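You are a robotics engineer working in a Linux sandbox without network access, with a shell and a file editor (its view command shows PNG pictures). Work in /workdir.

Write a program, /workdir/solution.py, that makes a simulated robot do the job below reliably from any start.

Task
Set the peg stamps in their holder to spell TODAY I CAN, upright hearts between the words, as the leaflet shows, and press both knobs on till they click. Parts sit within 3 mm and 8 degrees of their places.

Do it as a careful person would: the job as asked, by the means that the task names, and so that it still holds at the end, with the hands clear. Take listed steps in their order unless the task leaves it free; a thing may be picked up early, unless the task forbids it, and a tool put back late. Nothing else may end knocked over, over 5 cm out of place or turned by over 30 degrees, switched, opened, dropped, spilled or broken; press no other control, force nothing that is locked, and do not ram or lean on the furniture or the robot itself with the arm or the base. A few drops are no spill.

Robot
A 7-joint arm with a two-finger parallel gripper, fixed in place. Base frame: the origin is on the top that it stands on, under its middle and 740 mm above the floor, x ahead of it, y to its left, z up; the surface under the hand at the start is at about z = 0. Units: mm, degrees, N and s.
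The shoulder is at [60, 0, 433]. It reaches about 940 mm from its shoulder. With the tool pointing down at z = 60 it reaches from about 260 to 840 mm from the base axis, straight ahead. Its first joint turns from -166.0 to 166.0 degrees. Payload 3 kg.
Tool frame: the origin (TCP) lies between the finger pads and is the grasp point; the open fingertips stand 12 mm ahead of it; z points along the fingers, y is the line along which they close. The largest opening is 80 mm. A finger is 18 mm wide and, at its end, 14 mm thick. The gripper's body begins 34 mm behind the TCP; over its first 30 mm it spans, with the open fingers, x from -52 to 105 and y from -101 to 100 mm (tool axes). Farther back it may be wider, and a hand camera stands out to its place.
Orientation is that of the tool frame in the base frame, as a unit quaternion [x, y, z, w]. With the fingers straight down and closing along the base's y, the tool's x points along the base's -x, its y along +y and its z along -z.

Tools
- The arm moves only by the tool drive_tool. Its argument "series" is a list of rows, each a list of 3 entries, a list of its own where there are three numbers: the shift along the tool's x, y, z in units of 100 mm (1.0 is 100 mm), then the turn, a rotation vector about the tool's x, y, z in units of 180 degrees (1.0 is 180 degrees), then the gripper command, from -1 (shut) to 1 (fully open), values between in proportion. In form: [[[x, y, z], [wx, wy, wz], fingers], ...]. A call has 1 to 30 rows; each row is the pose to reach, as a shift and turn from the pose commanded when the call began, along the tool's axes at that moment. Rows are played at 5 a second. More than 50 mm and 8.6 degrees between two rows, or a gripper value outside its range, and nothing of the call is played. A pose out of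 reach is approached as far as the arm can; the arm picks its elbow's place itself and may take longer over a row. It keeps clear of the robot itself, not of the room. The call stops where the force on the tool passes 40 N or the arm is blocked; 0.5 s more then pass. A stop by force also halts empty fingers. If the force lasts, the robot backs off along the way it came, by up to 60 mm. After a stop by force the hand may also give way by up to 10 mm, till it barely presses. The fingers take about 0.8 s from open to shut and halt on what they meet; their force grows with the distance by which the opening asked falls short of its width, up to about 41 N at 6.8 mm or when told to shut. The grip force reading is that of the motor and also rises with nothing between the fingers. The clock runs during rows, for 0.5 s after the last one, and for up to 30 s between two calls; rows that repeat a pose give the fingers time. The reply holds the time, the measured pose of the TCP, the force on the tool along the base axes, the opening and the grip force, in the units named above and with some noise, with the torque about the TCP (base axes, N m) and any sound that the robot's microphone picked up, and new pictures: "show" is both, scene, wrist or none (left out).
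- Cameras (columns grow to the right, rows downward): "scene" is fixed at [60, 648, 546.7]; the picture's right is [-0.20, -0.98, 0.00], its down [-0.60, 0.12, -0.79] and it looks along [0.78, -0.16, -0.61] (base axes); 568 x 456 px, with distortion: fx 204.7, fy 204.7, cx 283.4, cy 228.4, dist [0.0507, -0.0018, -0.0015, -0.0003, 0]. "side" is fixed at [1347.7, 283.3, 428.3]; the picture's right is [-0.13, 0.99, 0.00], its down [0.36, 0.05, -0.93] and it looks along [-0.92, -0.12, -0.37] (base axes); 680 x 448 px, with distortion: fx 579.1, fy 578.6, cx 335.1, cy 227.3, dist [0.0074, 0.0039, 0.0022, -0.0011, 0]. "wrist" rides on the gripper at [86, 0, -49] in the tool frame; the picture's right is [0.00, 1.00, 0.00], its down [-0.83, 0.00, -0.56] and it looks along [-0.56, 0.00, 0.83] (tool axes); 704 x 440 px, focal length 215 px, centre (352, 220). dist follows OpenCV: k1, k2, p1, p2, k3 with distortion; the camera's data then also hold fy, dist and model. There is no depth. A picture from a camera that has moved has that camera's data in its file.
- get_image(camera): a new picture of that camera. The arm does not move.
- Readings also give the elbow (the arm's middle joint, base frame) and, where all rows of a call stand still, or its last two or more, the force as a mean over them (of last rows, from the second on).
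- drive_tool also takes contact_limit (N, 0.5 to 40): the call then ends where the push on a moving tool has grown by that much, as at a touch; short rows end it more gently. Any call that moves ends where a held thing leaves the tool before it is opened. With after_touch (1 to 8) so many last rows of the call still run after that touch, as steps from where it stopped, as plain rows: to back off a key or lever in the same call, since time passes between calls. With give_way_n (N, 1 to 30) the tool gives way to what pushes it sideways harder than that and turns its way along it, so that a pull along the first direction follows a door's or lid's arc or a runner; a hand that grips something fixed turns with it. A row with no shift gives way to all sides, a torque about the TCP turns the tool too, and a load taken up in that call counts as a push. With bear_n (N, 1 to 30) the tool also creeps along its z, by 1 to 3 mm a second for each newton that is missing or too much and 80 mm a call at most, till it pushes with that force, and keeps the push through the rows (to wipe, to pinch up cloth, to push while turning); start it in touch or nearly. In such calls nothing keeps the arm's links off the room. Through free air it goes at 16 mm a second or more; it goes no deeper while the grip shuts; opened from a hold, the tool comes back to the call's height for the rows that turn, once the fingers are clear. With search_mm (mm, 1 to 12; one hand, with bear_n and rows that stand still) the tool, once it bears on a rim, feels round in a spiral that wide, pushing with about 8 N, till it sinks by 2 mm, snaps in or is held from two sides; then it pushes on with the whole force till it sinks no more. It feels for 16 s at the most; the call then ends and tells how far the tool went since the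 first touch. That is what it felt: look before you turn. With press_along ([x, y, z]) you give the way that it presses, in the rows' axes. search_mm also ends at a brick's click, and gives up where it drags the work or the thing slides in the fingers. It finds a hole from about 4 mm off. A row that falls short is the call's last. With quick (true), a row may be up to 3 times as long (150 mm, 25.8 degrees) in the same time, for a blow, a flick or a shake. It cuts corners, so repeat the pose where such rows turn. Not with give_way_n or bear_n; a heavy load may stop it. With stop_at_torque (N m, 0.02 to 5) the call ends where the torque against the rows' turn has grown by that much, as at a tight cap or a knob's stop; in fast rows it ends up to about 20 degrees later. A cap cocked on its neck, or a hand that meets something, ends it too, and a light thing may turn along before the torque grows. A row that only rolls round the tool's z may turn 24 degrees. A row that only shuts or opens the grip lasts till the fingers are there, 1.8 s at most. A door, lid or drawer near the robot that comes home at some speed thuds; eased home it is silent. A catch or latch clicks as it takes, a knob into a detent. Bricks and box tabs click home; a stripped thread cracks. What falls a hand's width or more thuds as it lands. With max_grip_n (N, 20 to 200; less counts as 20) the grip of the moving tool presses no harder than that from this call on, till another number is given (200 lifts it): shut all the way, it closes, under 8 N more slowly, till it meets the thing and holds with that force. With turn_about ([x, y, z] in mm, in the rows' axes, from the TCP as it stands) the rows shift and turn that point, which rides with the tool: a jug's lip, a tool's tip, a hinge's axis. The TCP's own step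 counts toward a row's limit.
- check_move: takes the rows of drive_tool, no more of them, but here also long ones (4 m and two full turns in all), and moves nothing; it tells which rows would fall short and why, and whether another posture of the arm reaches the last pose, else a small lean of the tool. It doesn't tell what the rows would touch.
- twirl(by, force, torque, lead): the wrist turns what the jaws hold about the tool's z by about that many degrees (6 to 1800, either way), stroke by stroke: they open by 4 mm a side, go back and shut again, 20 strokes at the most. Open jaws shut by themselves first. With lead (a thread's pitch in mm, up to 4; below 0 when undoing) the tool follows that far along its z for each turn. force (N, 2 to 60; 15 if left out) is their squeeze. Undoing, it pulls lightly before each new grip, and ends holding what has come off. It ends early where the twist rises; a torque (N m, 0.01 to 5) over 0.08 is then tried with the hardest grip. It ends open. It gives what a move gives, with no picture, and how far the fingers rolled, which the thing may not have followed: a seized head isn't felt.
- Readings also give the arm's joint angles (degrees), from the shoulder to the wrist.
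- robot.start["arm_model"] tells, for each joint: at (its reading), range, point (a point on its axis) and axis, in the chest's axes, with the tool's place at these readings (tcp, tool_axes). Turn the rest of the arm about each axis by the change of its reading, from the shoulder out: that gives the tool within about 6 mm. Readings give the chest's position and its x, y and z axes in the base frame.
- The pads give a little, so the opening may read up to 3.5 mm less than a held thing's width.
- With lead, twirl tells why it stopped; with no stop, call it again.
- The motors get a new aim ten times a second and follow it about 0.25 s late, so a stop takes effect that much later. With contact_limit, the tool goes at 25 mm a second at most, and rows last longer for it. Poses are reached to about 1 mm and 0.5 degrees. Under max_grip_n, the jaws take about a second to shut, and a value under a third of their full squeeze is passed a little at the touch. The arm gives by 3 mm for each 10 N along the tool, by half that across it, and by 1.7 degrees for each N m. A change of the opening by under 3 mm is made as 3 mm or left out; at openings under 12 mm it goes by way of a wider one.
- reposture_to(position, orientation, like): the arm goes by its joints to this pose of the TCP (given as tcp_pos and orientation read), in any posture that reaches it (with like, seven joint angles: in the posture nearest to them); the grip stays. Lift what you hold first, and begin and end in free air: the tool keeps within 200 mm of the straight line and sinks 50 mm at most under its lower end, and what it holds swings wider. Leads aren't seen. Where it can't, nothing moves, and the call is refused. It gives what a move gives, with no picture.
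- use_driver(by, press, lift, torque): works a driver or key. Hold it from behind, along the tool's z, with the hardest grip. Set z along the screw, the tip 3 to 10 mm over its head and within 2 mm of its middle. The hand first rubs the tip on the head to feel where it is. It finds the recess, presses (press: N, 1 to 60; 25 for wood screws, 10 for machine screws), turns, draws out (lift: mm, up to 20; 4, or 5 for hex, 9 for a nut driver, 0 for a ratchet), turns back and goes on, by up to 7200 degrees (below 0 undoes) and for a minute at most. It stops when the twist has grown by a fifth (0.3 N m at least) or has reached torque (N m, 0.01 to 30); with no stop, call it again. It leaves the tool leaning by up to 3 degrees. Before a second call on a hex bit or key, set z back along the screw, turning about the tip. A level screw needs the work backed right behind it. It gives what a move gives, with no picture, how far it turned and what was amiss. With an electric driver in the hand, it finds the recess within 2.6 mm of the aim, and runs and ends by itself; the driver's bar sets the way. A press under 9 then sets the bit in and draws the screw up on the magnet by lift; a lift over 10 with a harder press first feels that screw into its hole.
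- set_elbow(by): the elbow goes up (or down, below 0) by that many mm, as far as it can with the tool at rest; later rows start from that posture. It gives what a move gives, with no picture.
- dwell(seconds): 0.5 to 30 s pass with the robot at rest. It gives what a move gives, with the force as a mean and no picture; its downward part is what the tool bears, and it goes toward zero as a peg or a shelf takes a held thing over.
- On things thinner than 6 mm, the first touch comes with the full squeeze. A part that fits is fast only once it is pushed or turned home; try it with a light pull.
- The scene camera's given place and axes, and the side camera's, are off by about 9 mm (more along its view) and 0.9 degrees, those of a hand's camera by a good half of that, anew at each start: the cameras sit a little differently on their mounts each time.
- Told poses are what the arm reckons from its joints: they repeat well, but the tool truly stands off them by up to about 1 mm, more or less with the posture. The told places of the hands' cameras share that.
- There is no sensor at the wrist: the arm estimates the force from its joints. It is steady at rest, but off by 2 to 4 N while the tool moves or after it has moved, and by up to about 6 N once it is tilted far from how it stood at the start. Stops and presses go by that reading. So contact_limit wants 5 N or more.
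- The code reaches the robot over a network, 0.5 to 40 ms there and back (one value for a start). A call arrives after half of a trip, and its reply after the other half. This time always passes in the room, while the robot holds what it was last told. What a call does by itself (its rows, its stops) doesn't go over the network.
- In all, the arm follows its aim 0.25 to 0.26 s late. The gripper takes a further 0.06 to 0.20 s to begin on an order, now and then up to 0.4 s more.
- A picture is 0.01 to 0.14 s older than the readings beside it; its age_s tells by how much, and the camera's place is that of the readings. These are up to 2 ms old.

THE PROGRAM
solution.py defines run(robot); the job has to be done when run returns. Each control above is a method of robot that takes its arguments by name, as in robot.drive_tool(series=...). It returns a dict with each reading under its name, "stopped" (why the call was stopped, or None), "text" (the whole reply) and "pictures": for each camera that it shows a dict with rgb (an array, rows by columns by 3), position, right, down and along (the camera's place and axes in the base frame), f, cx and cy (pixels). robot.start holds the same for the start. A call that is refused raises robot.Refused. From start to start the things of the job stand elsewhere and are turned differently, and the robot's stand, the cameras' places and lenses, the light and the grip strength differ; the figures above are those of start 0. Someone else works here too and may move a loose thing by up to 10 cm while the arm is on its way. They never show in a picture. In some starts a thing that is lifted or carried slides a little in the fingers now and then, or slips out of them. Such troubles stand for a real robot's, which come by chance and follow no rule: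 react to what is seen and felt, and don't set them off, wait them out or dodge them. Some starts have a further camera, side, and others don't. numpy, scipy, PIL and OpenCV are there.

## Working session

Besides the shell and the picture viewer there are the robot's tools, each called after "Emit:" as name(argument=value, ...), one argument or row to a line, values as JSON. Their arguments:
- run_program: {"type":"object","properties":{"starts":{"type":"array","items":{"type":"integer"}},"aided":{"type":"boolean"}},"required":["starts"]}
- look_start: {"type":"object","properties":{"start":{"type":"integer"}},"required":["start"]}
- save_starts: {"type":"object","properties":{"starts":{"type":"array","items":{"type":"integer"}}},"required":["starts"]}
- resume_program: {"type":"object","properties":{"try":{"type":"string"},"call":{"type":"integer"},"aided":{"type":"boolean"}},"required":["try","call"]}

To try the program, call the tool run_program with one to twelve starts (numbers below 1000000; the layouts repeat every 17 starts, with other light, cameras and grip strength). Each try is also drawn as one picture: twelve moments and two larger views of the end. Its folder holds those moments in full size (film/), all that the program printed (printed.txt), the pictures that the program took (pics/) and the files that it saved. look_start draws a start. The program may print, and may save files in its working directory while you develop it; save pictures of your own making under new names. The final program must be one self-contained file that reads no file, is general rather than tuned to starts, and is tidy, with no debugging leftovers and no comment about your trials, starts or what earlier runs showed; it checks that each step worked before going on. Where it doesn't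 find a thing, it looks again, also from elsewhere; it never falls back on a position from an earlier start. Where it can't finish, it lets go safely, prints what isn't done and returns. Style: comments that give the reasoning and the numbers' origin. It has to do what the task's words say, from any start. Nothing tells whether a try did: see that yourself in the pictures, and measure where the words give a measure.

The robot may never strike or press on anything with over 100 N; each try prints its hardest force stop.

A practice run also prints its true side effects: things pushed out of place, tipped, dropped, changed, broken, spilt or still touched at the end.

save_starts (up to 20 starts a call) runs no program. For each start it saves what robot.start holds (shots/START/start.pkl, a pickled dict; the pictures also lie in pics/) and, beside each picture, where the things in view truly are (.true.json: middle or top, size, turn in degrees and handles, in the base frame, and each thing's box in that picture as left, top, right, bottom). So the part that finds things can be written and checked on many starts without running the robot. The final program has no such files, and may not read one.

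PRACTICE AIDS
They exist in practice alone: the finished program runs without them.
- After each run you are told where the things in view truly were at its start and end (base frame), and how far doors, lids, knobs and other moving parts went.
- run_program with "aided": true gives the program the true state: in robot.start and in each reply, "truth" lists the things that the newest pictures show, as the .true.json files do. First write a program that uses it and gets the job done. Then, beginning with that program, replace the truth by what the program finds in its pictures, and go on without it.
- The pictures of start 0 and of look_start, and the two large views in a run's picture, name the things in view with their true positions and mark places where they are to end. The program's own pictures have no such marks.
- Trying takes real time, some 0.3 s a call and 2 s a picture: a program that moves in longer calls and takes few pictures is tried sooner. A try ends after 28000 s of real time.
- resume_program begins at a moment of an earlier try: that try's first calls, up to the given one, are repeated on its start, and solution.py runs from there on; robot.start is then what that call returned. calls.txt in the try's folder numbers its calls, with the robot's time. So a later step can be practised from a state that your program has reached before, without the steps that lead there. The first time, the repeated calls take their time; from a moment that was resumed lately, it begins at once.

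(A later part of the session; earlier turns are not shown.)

```bash
cd /workdir; sed -n 1,420p solution.py
```

```text
"""Set the peg stamps in their holder to spell TODAY I CAN, then press both knobs on.

The wrist camera does the measuring. It is calibrated against the holder first; then each part is
looked at again just before it is taken, measured in the fingers, and set down by feel.
Units are mm, degrees and N, in the robot's base frame unless a comment says otherwise.
"""
from collections import namedtuple
from itertools import chain, islice, product

import cv2
import numpy as np
from scipy.ndimage import minimum_filter1d
from scipy.optimize import least_squares
from scipy.spatial.transform import Rotation

PHRASE = "TODAY*I*CAN"  # * is a heart; the leaflet fills the holes from left to right

# Sizes of the things, measured with the calibrated wrist camera.
BOARD_TOP = 6.0
BOARD_SIZE = (800.0, 330.0)
BAR_SIZE = (364.0, 48.0)  # the holder, a bar with a row of square holes and a pin at each end
BAR_TOP = 22.0
PITCH, HOLE = 25.0, 19.0
PIN_X, PIN, PIN_HEIGHT = 162.0, 8.0, 10.0
PART_HEIGHT = 31.0  # stamps and knobs alike
PART_TOP = BOARD_TOP + PART_HEIGHT
HEAD, HEAD_HEIGHT, PEG, LABEL = 23.0, 16.0, 17.6, 20.4
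KNOB, STEM = 29.0, 19.8
GREEN = 0.15  # the tint (see View) halfway between grey things and the board

# The hand, in tool axes, from the robot's description.
CAMERA = np.array([86.0, 0.0, -49.0])
TIP, FINGER_WIDTH, FINGER_THICKNESS, BODY = 12.0, 18.0, 14.0, -34.0
STAND = ((-230.0, 140.0), (-125.0, 220.0), 100.0)  # x range, y range and top of the robot's own plate


class Trouble(Exception):
    """A step did not work out."""


class Lost(Trouble):
    """A part has left the fingers or the place where it was; spot is where to start looking."""

    def __init__(self, why, spot):
        super().__init__(why)
        self.spot = np.array([spot[0], spot[1], BOARD_TOP + HEAD / 2])


# ---------------------------------------------------------------- geometry

def turn(vector):
    """Rotation matrix of a rotation vector in radians."""
    return cv2.Rodrigues(np.asarray(vector, float))[0]


def turn_vector(matrix):
    return Rotation.from_matrix(matrix).as_rotvec()


def about_z(angle):
    return turn([0, 0, np.radians(angle)])


def heading(angle):
    return about_z(angle)[:, 0]


def angle_of(vector):
    return np.degrees(np.arctan2(vector[1], vector[0]))


def wrap(angle, period=360):
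    return (angle + period / 2) % period - period / 2


def apart(a, b):
    """Distance as seen from above."""
    return float(np.hypot(a[0] - b[0], a[1] - b[1]))


def lattice(xs, ys, zs):
    return np.array(list(product(xs, ys, zs)), float)


def raster(half_x, half_y, step, z=0.0):
    """A level grid of points about the origin, laid out like a picture with y upward."""
    xs = np.arange(-round(half_x / step), round(half_x / step) + 1) * step
    ys = np.arange(round(half_y / step), -round(half_y / step) - 1, -1) * step
    return np.stack(np.broadcast_arrays(xs[None], ys[:, None], z), -1)


def box_distance(points, low, high):
    """Distance of points from a box that is square to their axes; negative inside."""
    beyond = np.maximum(np.asarray(low) - points, points - np.asarray(high))
    return np.linalg.norm(np.maximum(beyond, 0), axis=-1) + np.minimum(beyond.max(-1), 0)


class Pose(namedtuple("Pose", "at yaw tilt")):
    """A place with axes that are turned about z by yaw and then about their own y by tilt."""

    def __new__(cls, at, yaw, tilt=0.0):
        return super().__new__(cls, np.array(at, float), float(yaw), float(tilt))

    @property
    def axes(self):
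        return about_z(self.yaw) @ turn([0, np.radians(self.tilt), 0])

    def to_base(self, points):
        return np.asarray(points, float) @ self.axes.T + self.at

    def to_local(self, points):
        return (np.asarray(points, float) - self.at) @ self.axes

    def moved(self, shift):
        return type(self)(self.at + shift, self.yaw, self.tilt)

    def at_height(self, z):
        return self.moved([0, 0, z - self.at[2]])


class ToolPose(Pose):
    """Fingers down with the camera's side toward yaw; a positive tilt raises the camera's side."""

    @property
    def axes(self):
        return about_z(self.yaw) @ np.diag([1.0, -1.0, -1.0]) @ turn([0, np.radians(self.tilt), 0])


# ---------------------------------------------------------------- pictures

class View:
    """One picture with the geometry of the camera that took it."""

    def __init__(self, picture, mount=np.zeros(6), gains=np.ones(3)):
        self.rgb = (picture["rgb"] * gains).astype(np.float32)
        u, _, vt = np.linalg.svd(np.array([picture[k] for k in ("right", "down", "along")]).T)
        self.told_place, self.told_axes = np.array(picture["position"], float), u @ vt
        self.focal = np.array([picture["f"], picture.get("fy", picture["f"])])
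        self.centre = np.array([picture["cx"], picture["cy"]]) - 0.5
        self.dist = picture.get("dist")
        self.clear = np.ones(self.rgb.shape[:2], np.float32)  # 0 where the hand is in the way
        self.remount(mount)
        # Blurring by under a pixel takes out most of the grain and leaves edges where they are.
        self.red, self.green, self.blue = cv2.split(cv2.GaussianBlur(self.rgb, (0, 0), 0.7))
        soft = cv2.GaussianBlur(self.rgb, (0, 0), 1.2) + 2
        self.brightness = np.median(self.green[::4, ::4])
        self.unlike_board = 0.85 * self.red - self.green  # high on wood, paper and knobs, lit or not
        self.unlike_wood = 2 * self.blue - 1.2 * self.red  # high on labels
        self.dark = 3 * (cv2.GaussianBlur(self.blue, (0, 0), 2.5) - self.blue)  # this leaves out soft shadows
        # Ratios of colours, which shade does not change.
        self.tint = np.log(soft[..., 1] / soft[..., 0])  # board 0.3, grey things 0, wood -0.25
        self.wooden = (soft[..., 0] > 1.35 * soft[..., 2]).astype(np.float32)  # wood has twice as much red as blue

    def remount(self, mount):
        """Apply the camera's mounting error: a shift (mm) and a turn (degrees) in its own axes."""
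        self.place = self.told_place + self.told_axes @ mount[:3]
        self.axes = self.told_axes @ turn(np.radians(mount[3:]))

    def project(self, points):
        local = (np.asarray(points, float) - self.place) @ self.axes
        depth = local[..., 2:]
        xy = np.clip(local[..., :2] / np.maximum(depth, 1e-3), -3, 3)
        if self.dist is not None:
            k1, k2, p1, p2, k3 = self.dist
            x, y = xy[..., 0], xy[..., 1]
            r2 = x * x + y * y
            gain = 1 + r2 * (k1 + r2 * (k2 + r2 * k3))
            xy = np.stack([x * gain + 2 * p1 * x * y + p2 * (r2 + 2 * x * x),
                           y * gain + 2 * p2 * x * y + p1 * (r2 + 2 * y * y)], -1)
        return np.where(depth > 1, xy * self.focal + self.centre, -1e3)

    def sample(self, image, points):
        """The image's values at 3-D points (a list or a grid of them); 0 outside the picture."""
        uv = self.project(points).astype(np.float32)
        if not uv.size:
            return np.zeros(uv.shape[:-1])
        grid = uv if uv.ndim == 3 else uv.reshape(1, -1, 2)
        values = cv2.remap(image, grid[..., 0], grid[..., 1], cv2.INTER_LINEAR)
        return values.reshape(uv.shape[:-1] + image.shape[2:])

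    def sees(self, points, clear=None):
        return self.sample(self.clear if clear is None else clear, points) > 0.99

    def shows_well(self, points):
        """Beyond 300 mm a label is under 15 pixels wide, and at more than 65 degrees it is seen too flat."""
        rays = self.place - points
        return self.sees(points) & (np.linalg.norm(rays, axis=-1) < np.minimum(300, rays[..., 2] / 0.42))

    def sharpness(self, point, across=np.eye(3)[:2]):
        """Pixels per mm at a point, in the worse direction of the plane that two axes span."""
        steps = self.project(point + np.asarray(across)) - self.project(point)
        return np.linalg.svd(steps, compute_uv=False)[-1]

    def without(self, solids, margin=2):
        """The clear part of the picture, less convex solids (each given by its corners)."""
        clear = self.clear.copy()
        for corners in solids:
            uv = self.project(corners)
            if uv.min() > -999:
                hull = cv2.convexHull(np.round(uv).astype(np.int32))
                cv2.fillConvexPoly(clear, hull, 0)
                cv2.polylines(clear, [hull], True, 0, 2 * margin + 1)
        return clear

    def hide_hand(self, tool, gap, margin):
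        self.clear = self.without([tool.to_base(solid) for solid in finger_solids(gap)], margin)
        self.clear[int(self.project(tool.to_base([32, 0, BODY]))[1]) - margin:] = 0


def finger_solids(gap):
    """Each finger as a pad and a shank, which slants outward by 14 mm on its way to the body."""
    x, inner, outer = FINGER_WIDTH / 2, gap / 2, gap / 2 + FINGER_THICKNESS + 2
    pad = lattice([-x, x], [inner, outer], [TIP, -9])
    shank = np.r_[lattice([-x, x], [inner, outer], [-9]), lattice([-12, 12], [inner + 2, outer + 14], [BODY])]
    return [solid * [1, side, 1] for solid in (pad, shank) for side in (1, -1)]


# ---------------------------------------------------------------- fitting shapes to edges

# A model is an array of (point, tangent, outward direction) in a thing's own frame. A clue says
# where to look for it: in which view, in which image of it, and in which clear part of that.
Clue = namedtuple("Clue", "view image model clear")
Edges = namedtuple("Edges", "pixels normals weights seen")


def rectangle_edges(half_x, half_y, spacing, centre=(0, 0, 0)):
    """The model of a level rectangle, without its corners."""
    rows = []
    for out, along, reach, half in (((0, 1, 0), (1, 0, 0), half_y, half_x), ((1, 0, 0), (0, 1, 0), half_x, half_y)):
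        for side, t in product((1, -1), np.linspace(2 - half, half - 2, int(2 * half / spacing) + 1)):
            outward = side * np.array(out)
            rows.append([centre + reach * outward + t * np.array(along), along, outward])
    return np.array(rows, float)


def outline(view, pose, solids, spacing=2.0):
    """The model of the silhouette that convex solids (given by their corners) have in a view."""
    pixels = [view.project(pose.to_base(solid)).astype(np.float32) for solid in solids]
    hulls = [cv2.convexHull(uv, returnPoints=False).ravel() for uv in pixels]
    eye, models = pose.to_local(view.place), []
    for solid, hull in zip(solids, hulls):
        corners = solid[hull]
        sides = np.roll(corners, -1, axis=0) - corners
        ends = np.r_[0, np.cumsum(np.linalg.norm(sides, axis=1))]
        lengths = np.arange(spacing / 2, ends[-1], spacing)
        k = np.searchsorted(ends, lengths) - 1
        tangents = sides[k] / np.diff(ends)[k, None]
        points = corners[k] + (lengths - ends[k])[:, None] * tangents
        outward = np.cross(tangents, eye - points)
        outward *= (np.sign((outward * (points - solid.mean(0))).sum(1)) / np.linalg.norm(outward, axis=1))[:, None]
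        free = [all(cv2.pointPolygonTest(uv[h], spot, True) < -1.5 for uv, h in zip(pixels, hulls) if h is not hull)
                for spot in view.project(pose.to_base(points)).tolist()]
        models.append(np.stack([points, tangents, outward], 1)[np.array(free, bool)])
    return np.concatenate(models)


def edge_scores(clues, pose, shifts, width):
    """For a rough search: how well the image steps down across the model's edges, with the pose shifted.

    width is the distance in mm to either side of an edge. A step of a tenth of the picture's
    brightness counts in full, so that no single strong edge can outweigh the rest.
    """
    total, count = 0, 0
    for view, image, model, clear in clues:
        inner, outer = (pose.to_base(model[:, 0] + side * width * model[:, 2]) + shifts[:, None] for side in (-1, 1))
        seen = view.sees(outer, clear)
        step = (view.sample(image, inner) - view.sample(image, outer)) / (0.1 * view.brightness)
        total, count = total + (np.clip(step, -0.5, 1) * seen).sum(1), count + 0.7 * seen.sum(1) + 0.3 * len(model)
    return total / np.maximum(count, 1)


def find_edges(clue, pose, reach):
    """Near each model point, the place where the image falls most steeply in its outward direction."""
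    view, image, model, clear = clue
    points = pose.to_base(model[:, 0])
    pixels = view.project(points)
    tangents = view.project(pose.to_base(model[:, 0] + model[:, 1])) - pixels
    normals = tangents[:, ::-1] * [-1, 1] / (np.linalg.norm(tangents, axis=1)[:, None] + 1e-9)
    outward = view.project(pose.to_base(model[:, 0] + model[:, 2])) - pixels
    normals *= np.sign((outward * normals).sum(1))[:, None]
    step = 0.5
    offsets = np.arange(-reach - 0.5, reach + 0.51, step)
    lines = (pixels[:, None] + offsets[None, :, None] * normals[:, None]).astype(np.float32)
    profile = cv2.remap(image, lines[..., 0], lines[..., 1], cv2.INTER_LANCZOS4, borderMode=cv2.BORDER_REPLICATE)
    fall = (profile[:, :-2] - profile[:, 2:]) / (2 * step)
    peak = fall.argmax(1)
    inner = np.clip(peak, 1, fall.shape[1] - 2)
    before, top, after = (fall[np.arange(len(peak)), inner + k] for k in (-1, 0, 1))
    found = offsets[inner + 1] + step / 2 * (before - after) / np.minimum(before - 2 * top + after, -1e-6)
    # Most of a picture is plain, so its median slope is grain; an edge is clearly steeper than that.
    least = 3 * np.median(abs(image[::8, 1::8] - image[::8, :-1:8])) + 0.1
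    seen = view.sees(points, clear)
    good = seen & (peak == inner) & (top > least)
    weights = np.where(good, np.sqrt(np.clip(top / (3 * least), 0, 1)), 0)
    return Edges(pixels + np.where(good, found, 0)[:, None] * normals, normals, weights, seen)


def misses(clue, pose, edges):
    """How many pixels the model lies off the edges found."""
    return ((clue.view.project(pose.to_base(clue.model[:, 0])) - edges.pixels) * edges.normals).sum(1)


def agreement(clues, pose, found):
    """The share of the visible model points that lie on an edge; low if few are visible."""
    hits = sum(((abs(misses(c, pose, e)) < 1) & (e.weights > 0)).sum() for c, e in zip(clues, found))
    return hits / max(sum(e.seen.sum() for e in found), 20)


def fit_edges(clues, pose_of, spread, reaches):
    """Fit the pose pose_of(change) to the clues, looking ever closer (in pixels) to the model's edges.

    spread is the doubt in each number of the change. Returns the pose and its agreement.
    """
    change, spread = np.zeros(len(spread)), np.asarray(spread, float)

    def errors(c, found):
        pose = pose_of(c)
        return np.concatenate([misses(clue, pose, e) * e.weights for clue, e in zip(clues, found)] + [0.5 * c / spread])

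    for reach in reaches:
        found = [find_edges(clue, pose_of(change), reach) for clue in clues]
        change = least_squares(errors, change, args=(found,), loss="cauchy", f_scale=max(0.35, reach / 5),
                               xtol=1e-3, ftol=1e-3).x
    return pose_of(change), agreement(clues, pose_of(change), found)


def sliding(pose):
    """The poses near this one of a thing that can shift and turn on the board."""
    return lambda c: Pose(pose.at + [c[0], c[1], 0], pose.yaw + c[2], pose.tilt)


# ---------------------------------------------------------------- the board and the holder

TABLE = Pose([450, 0, BOARD_TOP], 0)
TABLE_STEP = 4.0
TABLE_GRID = TABLE.to_base(raster(700, 900, TABLE_STEP))  # all that the arm can reach, and more


class Board(Pose):
    """The middle of the board's top, with x along its length; and what is known of the leaflet behind it."""

    leaflet_sides = (1, -1)  # till the leaflet has been seen, it may be behind either long edge
    strip = raster(500, 40, 5, -BOARD_TOP)[::-1] + [0, BOARD_SIZE[1] / 2 + 50, 0]  # the table behind the board
    bare = np.zeros(strip.shape[:2], np.uint8)  # where that has been seen to be bare
    foot = np.full(strip.shape[1], BOARD_SIZE[1] / 2)  # the least y that the leaflet's foot can have

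    def covers(self, points, margin=0.0):
        return (abs(self.to_local(points)[..., :2]) < np.array(BOARD_SIZE) / 2 + margin).all(-1)

    def floor(self, point):
        """The height of the board or the table under a point."""
        return BOARD_TOP if self.covers(point) else 0.0

    def note_bare_table(self, view):
        grid = self.to_base(self.strip)
        self.bare = self.bare | view.shows_well(grid) & ((view.sample(view.wooden, grid) > 0.5)
                                                         | (view.sample(view.tint, grid) > GREEN))
        # Specks of paint and fallen parts are bridged; the foot is then put 5 mm nearer and 30 mm wider.
        bare = cv2.morphologyEx(self.bare, cv2.MORPH_CLOSE, np.ones((1, 9), np.uint8))
        self.foot = BOARD_SIZE[1] / 2 + 5 * minimum_filter1d(np.cumprod(bare, axis=0).sum(0), 13)

    def leaflet_distance(self, points):
        """The leaflet leans back at 60 degrees."""
        x, y, z = np.moveaxis(self.to_local(points), -1, 0)
        foot = np.interp(x, self.strip[0, :, 0], self.foot)
        return np.min([(foot - side * y) * 0.866 + z * 0.5 for side in self.leaflet_sides], axis=0)


def green_patch(views):
    """The largest green patch on the table, as a mask over TABLE_GRID."""
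    green = np.zeros(TABLE_GRID.shape[:2], np.uint8)
    for view in views:
        # The board has 1.15 to 1.45 times as much green as red; grey things have up to 1.1 times.
        green |= (view.sample(view.tint, TABLE_GRID) > 0.1) & view.sees(TABLE_GRID) \
            & (view.sample(view.green - 0.96 * view.blue, TABLE_GRID) > 0)
    green = cv2.morphologyEx(green, cv2.MORPH_OPEN, np.ones((5, 5), np.uint8))
    count, labels, stats, _ = cv2.connectedComponentsWithStats(green)
    if count < 2:
        return green > 0
    return labels == 1 + stats[1:, cv2.CC_STAT_AREA].argmax()


def find_board(views):
    """The board's middle and long axis (either way round), and the share of its area that was seen."""
    points = TABLE_GRID[green_patch(views)][:, :2].astype(np.float32)
    if len(points) < 500:
        return None, 0.0
    (x, y), (length, width), yaw = cv2.minAreaRect(points)
    return Board([x, y, BOARD_TOP], yaw + (90 if width > length else 0)), length * width / np.prod(BOARD_SIZE)


def white_balance(views, board):
    """Gains for red, green and blue that give the board its colour as seen next to neutral grey."""
    grid = board.to_base(raster(350, 130, 10))
    colour = np.median(np.concatenate([view.sample(view.rgb, grid)[view.sees(grid)] for view in views]), axis=0)
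    return np.array([0.74, 1, 0.88]) * colour[1] / colour


def facing_reader(board, views):
    """The board's pose with y toward the leaflet, which is where the tops of the letters belong.

    The leaflet is a white sheet behind one long edge; beyond the other edge are only wood and floor.
    """
    paper = []
    for side in (1, -1):
        strip = board.to_base(raster(350, 50, 5) + [0, side * (BOARD_SIZE[1] / 2 + 170), 0])
        count = 0
        for view in views:
            level = view.sample(view.green, board.to_base(raster(300, 120, 10)))
            if level.any():
                red, blue = view.sample(view.red, strip), view.sample(view.blue, strip)
                count += (view.sees(strip) & (blue > 0.78 * red) & (red > 1.15 * np.median(level[level > 0]))).sum()
        paper.append(count)
    board = Board(board.at, board.yaw + (0 if paper[0] >= paper[1] else 180))
    board.leaflet_sides = (1,)
    return board


def hole_x(index):
    return (index - (len(PHRASE) - 1) / 2) * PITCH
```

```bash
cd /workdir; sed -n 420,830p solution.py
```

```text
    return (index - (len(PHRASE) - 1) / 2) * PITCH


def holder_edges(holes):
    """The outline of the bar's top and of the given holes, in the holder's frame (origin on its top)."""
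    z = -0.5  # the edges are broken, so they show a little below the top
    rims = [rectangle_edges(HOLE / 2, HOLE / 2, 4, (hole_x(i), 0, z)) * [[1], [1], [-1]] for i in holes]
    return np.concatenate([rectangle_edges(BAR_SIZE[0] / 2, BAR_SIZE[1] / 2, 5, (0, 0, z))] + rims)


def search_holder(view, board, holes):
    """The holder's rough pose anywhere on the board: a bright bar with dark holes in a dark surround."""
    step = 2.0
    grid = board.to_base(raster(BOARD_SIZE[0] / 2, BOARD_SIZE[1] / 2 + 20, step, BAR_TOP - BOARD_TOP))
    seen = view.sees(grid).astype(np.float32)
    level = np.log(view.sample(view.red, grid) + 5) * seen
    mean = cv2.GaussianBlur(level, (0, 0), 7) / (cv2.GaussianBlur(seen, (0, 0), 7) + 1e-3)
    contrast = np.clip((level - mean) / 0.25, -1, 1) * seen
    best = (-np.inf, None)
    for yaw in np.arange(-90, 90, 2.0):
        x, y, _ = np.moveaxis(raster(200, 200, step) @ about_z(yaw), -1, 0)
        beyond = np.maximum(abs(x) - BAR_SIZE[0] / 2, abs(y) - BAR_SIZE[1] / 2)
        pattern = (beyond < 0) - (abs(beyond - 6) < 6).astype(np.float32)
        for i in range(len(PHRASE)):
            pattern[np.maximum(abs(x - hole_x(i)), abs(y)) < HOLE / 2] = -1 if i in holes else 0
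        score = cv2.filter2D(contrast, -1, pattern, borderType=cv2.BORDER_CONSTANT)
        if score.max() > best[0]:
            best = (score.max(), Pose(grid.reshape(-1, 3)[score.argmax()], board.yaw + yaw))
    return best[1]


def fit_holder(view, holder, holes, solids=(), lift=0.01):
    """Refine the holder's pose in one picture, its height being in doubt by lift; also gives the agreement."""
    clues = [Clue(view, view.red, holder_edges(holes), view.without(solids))]
    # Stamps hide the holes behind them, so the sides of their labels help to tell where the bar lies lengthwise.
    labels = [rectangle_edges(LABEL / 2, LABEL / 2, 8, (hole_x(i), 0, HEAD_HEIGHT))
              for i in range(len(PHRASE)) if i not in holes]
    if labels:
        edges = np.concatenate(labels)
        clues.append(Clue(view, view.blue, edges[edges[:, 2, 0] != 0], view.clear))
    shifts = raster(11, 8, 1.0).reshape(-1, 3) @ holder.axes.T  # under half a pitch, since the holes repeat
    scores = edge_scores(clues, holder, shifts, 1.0) - 0.001 * np.linalg.norm(shifts, axis=1)
    near = sliding(holder.moved(shifts[scores.argmax()]))
    pose, share = fit_edges(clues, lambda c: near(c).moved([0, 0, c[3]]), [3, 3, 5, lift], (4, 2.5, 2))
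    return pose.at_height(BAR_TOP), share


def slid_under(holder, stamps):
    """The holder moved along its length to where three or more of the stamps sit in their own holes."""
    places = [(stamp.name, *holder.to_local(stamp.pose.at)[:2]) for stamp in stamps]
    shifts = np.array([x - hole_x(i) for (name, x, y), (i, glyph) in product(places, enumerate(PHRASE))
                       if name == glyph and abs(y) < 8])
    agreeing = max((shifts[abs(shifts - shift) < 3] for shift in shifts), key=len, default=[])
    return holder.moved(np.median(agreeing) * holder.axes[:, 0]) if len(agreeing) >= 3 else holder


def calibrate(views, holders):
    """The wrist camera's mounting error, from pictures of the holder taken from all sides.

    holders are the fits to the single pictures. With the right mounting they all agree on one pose.
    Returns the mounting error, that pose and the share of edges that agree in each picture.
    """
    clues = [Clue(view, view.red, holder_edges(range(len(PHRASE))), view.clear) for view in views]
    holder_of = sliding(Pose(np.median([h.at for h in holders], axis=0), holders[0].yaw).at_height(BAR_TOP))
    spread = np.array([6, 6, 6, 0.6, 0.6, 0.6, 20, 20, 10])  # the mounting's as told
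    change = np.zeros(9)

    def errors(c, found):
        for view in views:
            view.remount(c[:6])
        return np.concatenate([misses(clue, holder_of(c[6:]), e) * e.weights for clue, e in zip(clues, found)]
                              + [0.5 * c / spread])

    for scale in (3, 0.5, 0.35):
        found = [find_edges(clue, holder, 2) for clue, holder in zip(clues, holders)]
        change = least_squares(errors, change, args=(found,), loss="cauchy", f_scale=scale).x
        errors(change, found)
        holders = [holder_of(change[6:])] * len(views)
    return change[:6], holders[0], [agreement([clue], holders[0], [e]) for clue, e in zip(clues, found)]


# ---------------------------------------------------------------- reading the labels

def arc(x, y, radius_x, radius_y, start, end):
    angles = np.radians(np.linspace(start, end, 24))
    return list(zip(x + radius_x * np.cos(angles), y + radius_y * np.sin(angles)))


# The middle lines of the bold letters on the labels, in mm. B, E and R are spare stamps.
STROKES = {
    "T": [[(-4.8, 5.7), (4.8, 5.7)], [(0, 5.7), (0, -7)]],
    "O": [arc(0, 0, 4.6, 5.4, 0, 360), arc(0, 0, 5.1, 5.4, 0, 360)],  # its thick sides tell it from a quarter turn
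    "D": [[(-4.5, -5.7), (-4.5, 5.7)] + arc(-0.3, 0, 5.2, 5.7, 90, -90) + [(-4.5, -5.7)]],
    "A": [[(-5.3, -7), (-0.4, 6.6), (0.4, 6.6), (5.3, -7)], [(-3, -2.3), (3, -2.3)]],
    "Y": [[(-4.9, 7), (0, -0.6), (4.9, 7)], [(0, -0.6), (0, -7)]],
    "I": [[(0, 7), (0, -7)]],
    "C": [arc(0.2, 0, 5.3, 5.9, 32, 328)],
    "N": [[(-4.6, -7), (-4.6, 6.6), (-3.9, 6.4), (3.9, -6.4), (4.6, -6.6), (4.6, 7)]],
    "B": [[(-4.5, 0.2)] + arc(1, 3, 3.2, 2.8, -90, 90) + [(-4.5, 5.8), (-4.5, -5.8)] + arc(1.3, -2.8, 3.5, 3, -90, 90)],
    "E": [[(4.4, 5.7), (-4, 5.7), (-4, -5.7), (4.7, -5.7)], [(-4, 0.1), (3.9, 0.1)]],
    "R": [[(-4.6, -7), (-4.6, 5.7)] + arc(1, 2.6, 3.5, 3.1, 90, -90) + [(-4.6, -0.5)], [(1.2, -0.8), (5, -7)]],
    "*": [arc(3.5, 2.9, 2.4, 2.4, -45, 180) + arc(-3.5, 2.9, 2.4, 2.4, 0, 225) + [(0, -4.6), (5.2, 1.2)]],
}
GLYPHS = list(STROKES)
HALF_TURN = ("I", "O", "N")  # these stamps look the same after a half turn, on the label and on the sides
GLYPH_GRID = raster(9, 9, 0.5)


def flatten(patch):
    """A patch without its mean and slope (shade, glare), as a unit vector: products are correlations."""
    plane = GLYPH_GRID.reshape(-1, 3) + [0, 0, 1]
    rest = patch.ravel() - plane @ (plane.T @ patch.ravel() / (plane ** 2).sum(0))
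    return rest / (np.linalg.norm(rest) + 1e-6)


def draw_glyph(glyph):
    """The glyph as it looks on GLYPH_GRID, turned by 0 to 3 quarter turns."""
    paper = np.full((181, 181), 255, np.uint8)  # 0.1 mm a pixel
    lines = [np.round(np.array(line) * [10, -10] + 90).astype(np.int32) for line in STROKES[glyph]]
    cv2.polylines(paper, lines, False, 0, 24)  # strokes are 2.4 mm wide
    if glyph == "*":
        cv2.fillPoly(paper, lines, 0)
    paper[:20] = paper[-20:] = 255  # and end square, 7 mm from the middle
    patch = cv2.GaussianBlur(paper.astype(np.float32), (0, 0), 6)[::5, ::5]
    return [flatten(np.rot90(patch, quarter)) for quarter in range(4)]


TEMPLATES = np.array([draw_glyph(glyph) for glyph in GLYPHS])


def read_label(view, pose):
    """How well the label at this pose matches each glyph at each quarter turn."""
    return TEMPLATES @ flatten(view.sample(view.green, pose.to_base(GLYPH_GRID)))


# ---------------------------------------------------------------- stamps and knobs

def block(width, top, bottom):
    return lattice([-width / 2, width / 2], [-width / 2, width / 2], [top, bottom])


def turned(*profile):
    """Points on a solid of revolution, given by its radii at some heights."""
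    return np.array([radius * heading(angle) + [0, 0, z] for radius, z in profile for angle in range(0, 360, 15)])


# Each kind of part as two convex solids. The origin is the middle of its top; a letter reads along x.
SOLIDS = {
    "stamp": [block(HEAD, 0, -HEAD_HEIGHT), np.r_[block(PEG, -HEAD_HEIGHT, -29), block(16, -29, -PART_HEIGHT)]],
    "knob": [turned((10, 0), (13.2, -1.5), (14.3, -4), (14.4, -8), (13.4, -15)),
             turned((STEM / 2, -15), (STEM / 2, -PART_HEIGHT))],
}
LABEL_EDGES = rectangle_edges(LABEL / 2, LABEL / 2, 2.5)


def lowest(kind, pose):
    return pose.to_base(np.concatenate(SOLIDS[kind]))[:, 2].min()


class Part:
    """A stamp or a knob, with what the pictures so far say about it."""

    def __init__(self, kind, pose, sharpness=0.0, matches=None):
        self.kind, self.pose, self.sharpness = kind, pose, sharpness
        self.votes = np.zeros(TEMPLATES.shape[:2])  # by glyph, and by quarter turns from pose.yaw
        if matches is not None:
            # A label that is blurred or washed out by glare matches nothing well, and counts for little.
            self.votes = matches * (min(sharpness, 2) / (1.05 - matches.max())) ** 2

    @property
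    def name(self):
        return GLYPHS[self.votes.max(1).argmax()] if self.votes.any() else self.kind

    @property
    def letter_yaw(self):
        quarters = self.votes[self.votes.max(1).argmax()].argmax()
        return self.pose.yaw + 90 * (quarters % 2 if self.name in HALF_TURN else quarters)

    @property
    def standing(self):
        """Whether it is known to stand upright, as opposed to a part that has fallen."""
        return self.sharpness > 0

    @property
    def middle(self):
        return self.pose.to_base([0, 0, -PART_HEIGHT / 2])

    def solids(self):
        return [self.pose.to_base(solid) for solid in SOLIDS[self.kind]]

    def distance(self, points):
        """Distance of points from the prism or cylinder that encloses the part."""
        local = self.pose.to_local(points)
        if self.kind == "knob":
            local[:, 0], local[:, 1] = np.hypot(local[:, 0], local[:, 1]), 0
        half = (KNOB if self.kind == "knob" else HEAD) / 2
        return box_distance(local, (-half, -half, -PART_HEIGHT), (half, half, 0))

    def is_gone(self, view):
        inside = self.pose.to_base(lattice([-6, 0, 6], [-6, 0, 6], [-4, -12]))
        return view.sharpness(self.pose.at) > 0.5 and view.sees(inside).all() \
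            and np.median(view.sample(view.tint, inside)) > GREEN

    def learn(self, seen, trust):
        """Add a new sighting of the same part; its pose is taken over if trusted."""
        quarters = int(round((seen.pose.yaw - self.pose.yaw) / 90))
        self.votes = self.votes + np.roll(seen.votes, quarters, axis=1)
        if trust:
            self.pose = Pose(seen.pose.at, seen.pose.yaw - 90 * quarters, seen.pose.tilt)
            self.sharpness = seen.sharpness


def peaks(score, least, spacing):
    """Row and column of the local maxima above a level, the highest first."""
    rows, columns = np.nonzero((score > least) & (score == cv2.dilate(score, np.ones((spacing, spacing), np.uint8))))
    return sorted(zip(rows, columns), key=lambda spot: -score[spot])[:25]


def plan_view(view, board, step, z):
    """A grid at height z, in the board's axes, round the camera's foot; and where parts are looked for in it.

    That is up to 100 mm off the board, but not on the leaflet, which has pictures of them.
    """
    grid = Pose([view.place[0], view.place[1], z], board.yaw).to_base(raster(280, 280, step))
    return grid, view.shows_well(grid) & board.covers(grid, 100) & (board.leaflet_distance(grid) > 0)


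def along_ray(view, points, z):
    """The points at height z that show at the same pixels."""
    rays = points - view.place
    return view.place + rays * (z - view.place[2]) / rays[..., 2:]


def fit_label(view, pose):
    """The stamp whose label lies near this pose, or None. Under glare it is found by its edges, but not read."""
    pose, share = fit_edges([Clue(view, view.blue, LABEL_EDGES, view.clear)], sliding(pose), [3, 3, 10], (3, 2, 1.5))
    matches = read_label(view, pose)
    legible = matches.max() > 0.65  # a clear label matches its glyph by 0.8 to 0.98
    if share < (0.7 if legible else 0.9) or not view.sees(pose.to_base(raster(10, 10, 10))).all():
        return None
    return Part("stamp", pose, view.sharpness(pose.at), matches if legible else None)


def find_stamps(view, board):
    """Upright stamps: a label is bluer than the wood or board next to it on all four sides."""
    grid, shown = plan_view(view, board, 1.0, PART_TOP)
    level = np.log(view.sample(view.blue, grid) + 5)
    best, yaws = np.zeros(level.shape, np.float32), np.zeros(level.shape)
    for yaw in range(-90, 0, 10):  # so a stamp that is the same both ways up gets turned the shorter way
        sides = []
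        for side in range(4):
            across, along, _ = np.moveaxis(raster(16, 16, 1.0) @ about_z(yaw + 90 * side), -1, 0)
            inner, outer = (np.clip(1.3 - abs(across - r), 0, 1) * (abs(along) < 9) for r in (8.7, 11.8))
            sides.append(cv2.filter2D(level, -1, inner / inner.sum() - outer / outer.sum()))
        score = np.min(sides, axis=0) * shown
        yaws[score > best], best = yaw, np.maximum(score, best)
    found = [fit_label(view, Pose(along_ray(view, grid[spot], board.floor(grid[spot]) + PART_HEIGHT),
                                  board.yaw + yaws[spot])) for spot in peaks(best, 0.1, 21)]
    return [part for part in found if part and part.name in GLYPHS]


def outline_clues(views, clears, kind, pose):
    """On the board a part shows by its colour; lower down, on the wooden table, by being darker and by its label."""
    clues, on_board = [], lowest(kind, pose) > BOARD_TOP / 2
    for view, clear in zip(views, clears):
        clues.append(Clue(view, view.unlike_board if on_board else view.dark, outline(view, pose, SOLIDS[kind]), clear))
        eye = pose.to_local(view.place)
        if not on_board and kind == "stamp" and eye[2] > 0.3 * np.linalg.norm(eye):
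            clues.append(Clue(view, view.unlike_wood, LABEL_EDGES, clear))
    return clues


def fit_outline(views, clears, kind, pose, pose_of=sliding, spread=(4, 4, 10)):
    """Fit a part's silhouette in one or more views; also gives the agreement."""
    for reaches in ((5, 3), (2, 2)):
        pose, share = fit_edges(outline_clues(views, clears, kind, pose), pose_of(pose), spread, reaches)
    return pose, share


def woodenness(views, spot):
    """The share of wood in what shows about a spot."""
    return np.mean([view.sample(view.wooden, spot + lattice(*[np.linspace(-8, 8, 5)] * 3)) for view in views])


def in_front(solids, floor):
    """The solids that can hide something that rests at this height."""
    return [solid for solid in solids if solid[:, 2].max() > floor + 5]


def find_knobs(view, board, solids):
    """Upright knobs: grey discs on the green, at the height of their widest part."""
    step = 2.0
    grid, shown = plan_view(view, board, step, PART_TOP - 8)
    clear = view.without(solids)
    grey = (abs(view.sample(view.tint, grid)) < GREEN) & view.sees(grid, clear)
    radius = np.linalg.norm(raster(26, 26, step), axis=-1)
    disc, ring = radius < 12, abs(radius - 22) < 4
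    score = cv2.filter2D(grey.astype(np.float32), -1, disc / disc.sum() - ring / ring.sum())
    found = []
    for spot in peaks(cv2.GaussianBlur(score, (0, 0), 1) * shown * board.covers(grid), 0.4, 15):
        pose, share = fit_outline([view], [clear], "knob", Pose(grid[spot], 0).at_height(PART_TOP))
        if share > 0.65 and woodenness([view], pose.to_base([0, 0, -PART_HEIGHT / 2])) < 0.15:
            found.append(Part("knob", pose, view.sharpness(pose.at)))
    return found


def find_strays(view, board, bar, solids):
    """Spots with something that is not on the map: wood on the holder, not green on the board, dark on the table."""
    step = 2.0
    grid, shown = plan_view(view, board, step, BOARD_TOP + HEAD / 2)
    behind = along_ray(view, grid, BOARD_TOP)
    wood = view.sample(view.wooden, grid) > 0.5
    grey = (view.sample(view.tint, grid) < GREEN) & view.sees(grid, view.without(bar, 4))
    # The table's grain varies by a tenth; a part is darker than all round it by a quarter or more.
    level = np.log(view.sample(view.blue, grid) + 5)
    dark = cv2.morphologyEx(level, cv2.MORPH_BLACKHAT, cv2.getStructuringElement(cv2.MORPH_ELLIPSE, (27, 27))) > 0.2
    odd = (wood | grey) & board.covers(behind, -6) | dark & ~board.covers(behind, 3) & (board.leaflet_distance(behind) > 0)
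    odd &= view.sees(grid, view.without(solids, 3))
    disc = np.linalg.norm(raster(12, 12, step), axis=-1) < 11
    score = cv2.GaussianBlur(cv2.filter2D(odd.astype(np.float32), -1, disc / disc.sum()), (0, 0), 2) * shown
    return [(score[spot], grid[spot]) for spot in peaks(score, 0.4, 15)]


def resting(kind, middle, yaw, tilt, floor=BOARD_TOP):
    """The pose of a part with its middle above a point and its lowest corner at the floor's height."""
    pose = Pose([middle[0], middle[1], 0], yaw, tilt)
    pose = pose.moved(pose.axes[:, 2] * [1, 1, 0] * PART_HEIGHT / 2)
    return pose.moved([0, 0, floor - lowest(kind, pose)])


def tumbling(pose):
    """The poses near this one of a part that may lie any way; it turns about its middle."""
    def pose_of(c):
        middle = Pose(pose.to_base([0, 0, -PART_HEIGHT / 2]) + c[:3], pose.yaw + c[3], pose.tilt + c[4])
        return middle.moved(middle.axes[:, 2] * PART_HEIGHT / 2)
    return pose_of


def fit_fallen(views, solids, kind, spot, floor):
    """The part that lies near a spot, from its silhouettes in two views or more, and their agreement; or None."""
    views = [view for view in views if view.shows_well(spot)]
    if len(views) < 2 or (woodenness(views, spot) < 0.25 if kind == "stamp" else woodenness(views, spot) > 0.7):
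        return None
    clears = [view.without(in_front(solids, floor)) for view in views]
    if floor:  # it may lean on the holder or lie on top of it
        steps = np.arange(-18, 19, 3)
        shifts, tilts, width = lattice(steps, steps, [0, 5, 10, BAR_TOP - BOARD_TOP]), range(0, 181, 30), 2.0
    else:  # the spot is as much the part's shadow as the part
        shifts, tilts, width = raster(30, 30, 1.5).reshape(-1, 3), (0, 90, 180) if kind == "stamp" else (0, 70, 180), 1.0
    rough = []
    for tilt in tilts:
        for yaw in range(0, 360 if tilt % 180 else 90, 15):
            pose = resting(kind, spot, yaw, tilt, floor)
            # Lying flat on the board is far likelier than leaning on something.
            scores = edge_scores(outline_clues(views, clears, kind, pose), pose, shifts, width) \
                - 0.03 * (shifts[:, 2] != 0) - 0.03 * (tilt % 90 != 0)
            rough.append((scores.max(), pose.moved(shifts[scores.argmax()])))
    rough.sort(key=lambda r: -r[0])
    fits = [fit_outline(views, clears, kind, pose, tumbling, (4, 4, 3, 10, 8)) for _, pose in rough[:8]]
    pose, share = max(fits, key=lambda fit: fit[1])
    if abs(wrap(pose.tilt, 180)) < 12:  # on its foot or on its head
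        pose = tumbling(pose)([0, 0, 0, 0, -wrap(pose.tilt, 180)])
        pose = Pose(pose.at, pose.yaw, round(pose.tilt))
    least = 0.45 if floor else 0.55  # the table's grain has edges of its own
    return (Part(kind, pose), share) if share > least else None


def held_clues(view, kind, pose):
    """What shows of a held part whatever is behind it; its far side is left out."""
    edges = outline(view, pose, SOLIDS[kind], 1.5)
    everywhere = np.ones_like(view.clear)
    if kind == "knob":  # it is darker than the board and the holder, but not than the pads beside it
        models = [(-view.green, edges[abs(edges[:, 0, 1]) < 12.5])]
    else:  # wood is redder than the board, the holder and the pads
        models = [(view.red - view.blue, edges[edges[:, 0, 2] < -1]),
                  (view.blue, LABEL_EDGES[LABEL_EDGES[:, 2, 0] > -0.5])]
    return [Clue(view, image, model, everywhere) for image, model in models if len(model)]


def fit_held(view, kind, pose):
    """The pose of a part between the pads, which let it slide and tip in their own plane only."""
    def in_pads(base):
        return lambda c: tumbling(base)([*about_z(base.yaw) @ c[:3], 0, c[3]])

    shifts = lattice(np.arange(-10, 10.1, 1), [0], np.arange(-14, 8.1, 1)) @ about_z(pose.yaw).T
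    rough = []
    for tip in range(-32, 33, 4):
        tipped = in_pads(pose)([0, 0, 0, tip])
        scores = edge_scores(held_clues(view, kind, tipped), tipped, shifts, 0.8) \
            - 0.003 * np.linalg.norm(shifts, axis=1) - 0.001 * abs(tip)
        rough.append((scores.max(), tipped.moved(shifts[scores.argmax()])))
    rough.sort(key=lambda r: -r[0])
    fits = [fit_edges(held_clues(view, kind, start), in_pads(start), [2, 1, 2, 4], (2.5, 1.5)) for _, start in rough[:3]]
    return max(fits, key=lambda fit: fit[1])


# ---------------------------------------------------------------- the arm

SHORT = "the arm fell short"


class Kinematics:
    """The arm's joints as robot.start tells them, to choose postures with the elbow upright."""

    def __init__(self, start):
        model, chest = start["arm_model"], np.array(start["chest position"])
        self.zero, self.limits = np.array(model["at"]), np.array(model["range"])
        self.points, self.tcp = np.array(model["point"]) + chest, np.array(model["tcp"]) + chest
        self.axes = np.array(model["axis"]) / np.linalg.norm(model["axis"], axis=1)[:, None]
        self.tool_axes = np.array(model["tool_axes"]).T
        self.shoulder = self.points[1]
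```

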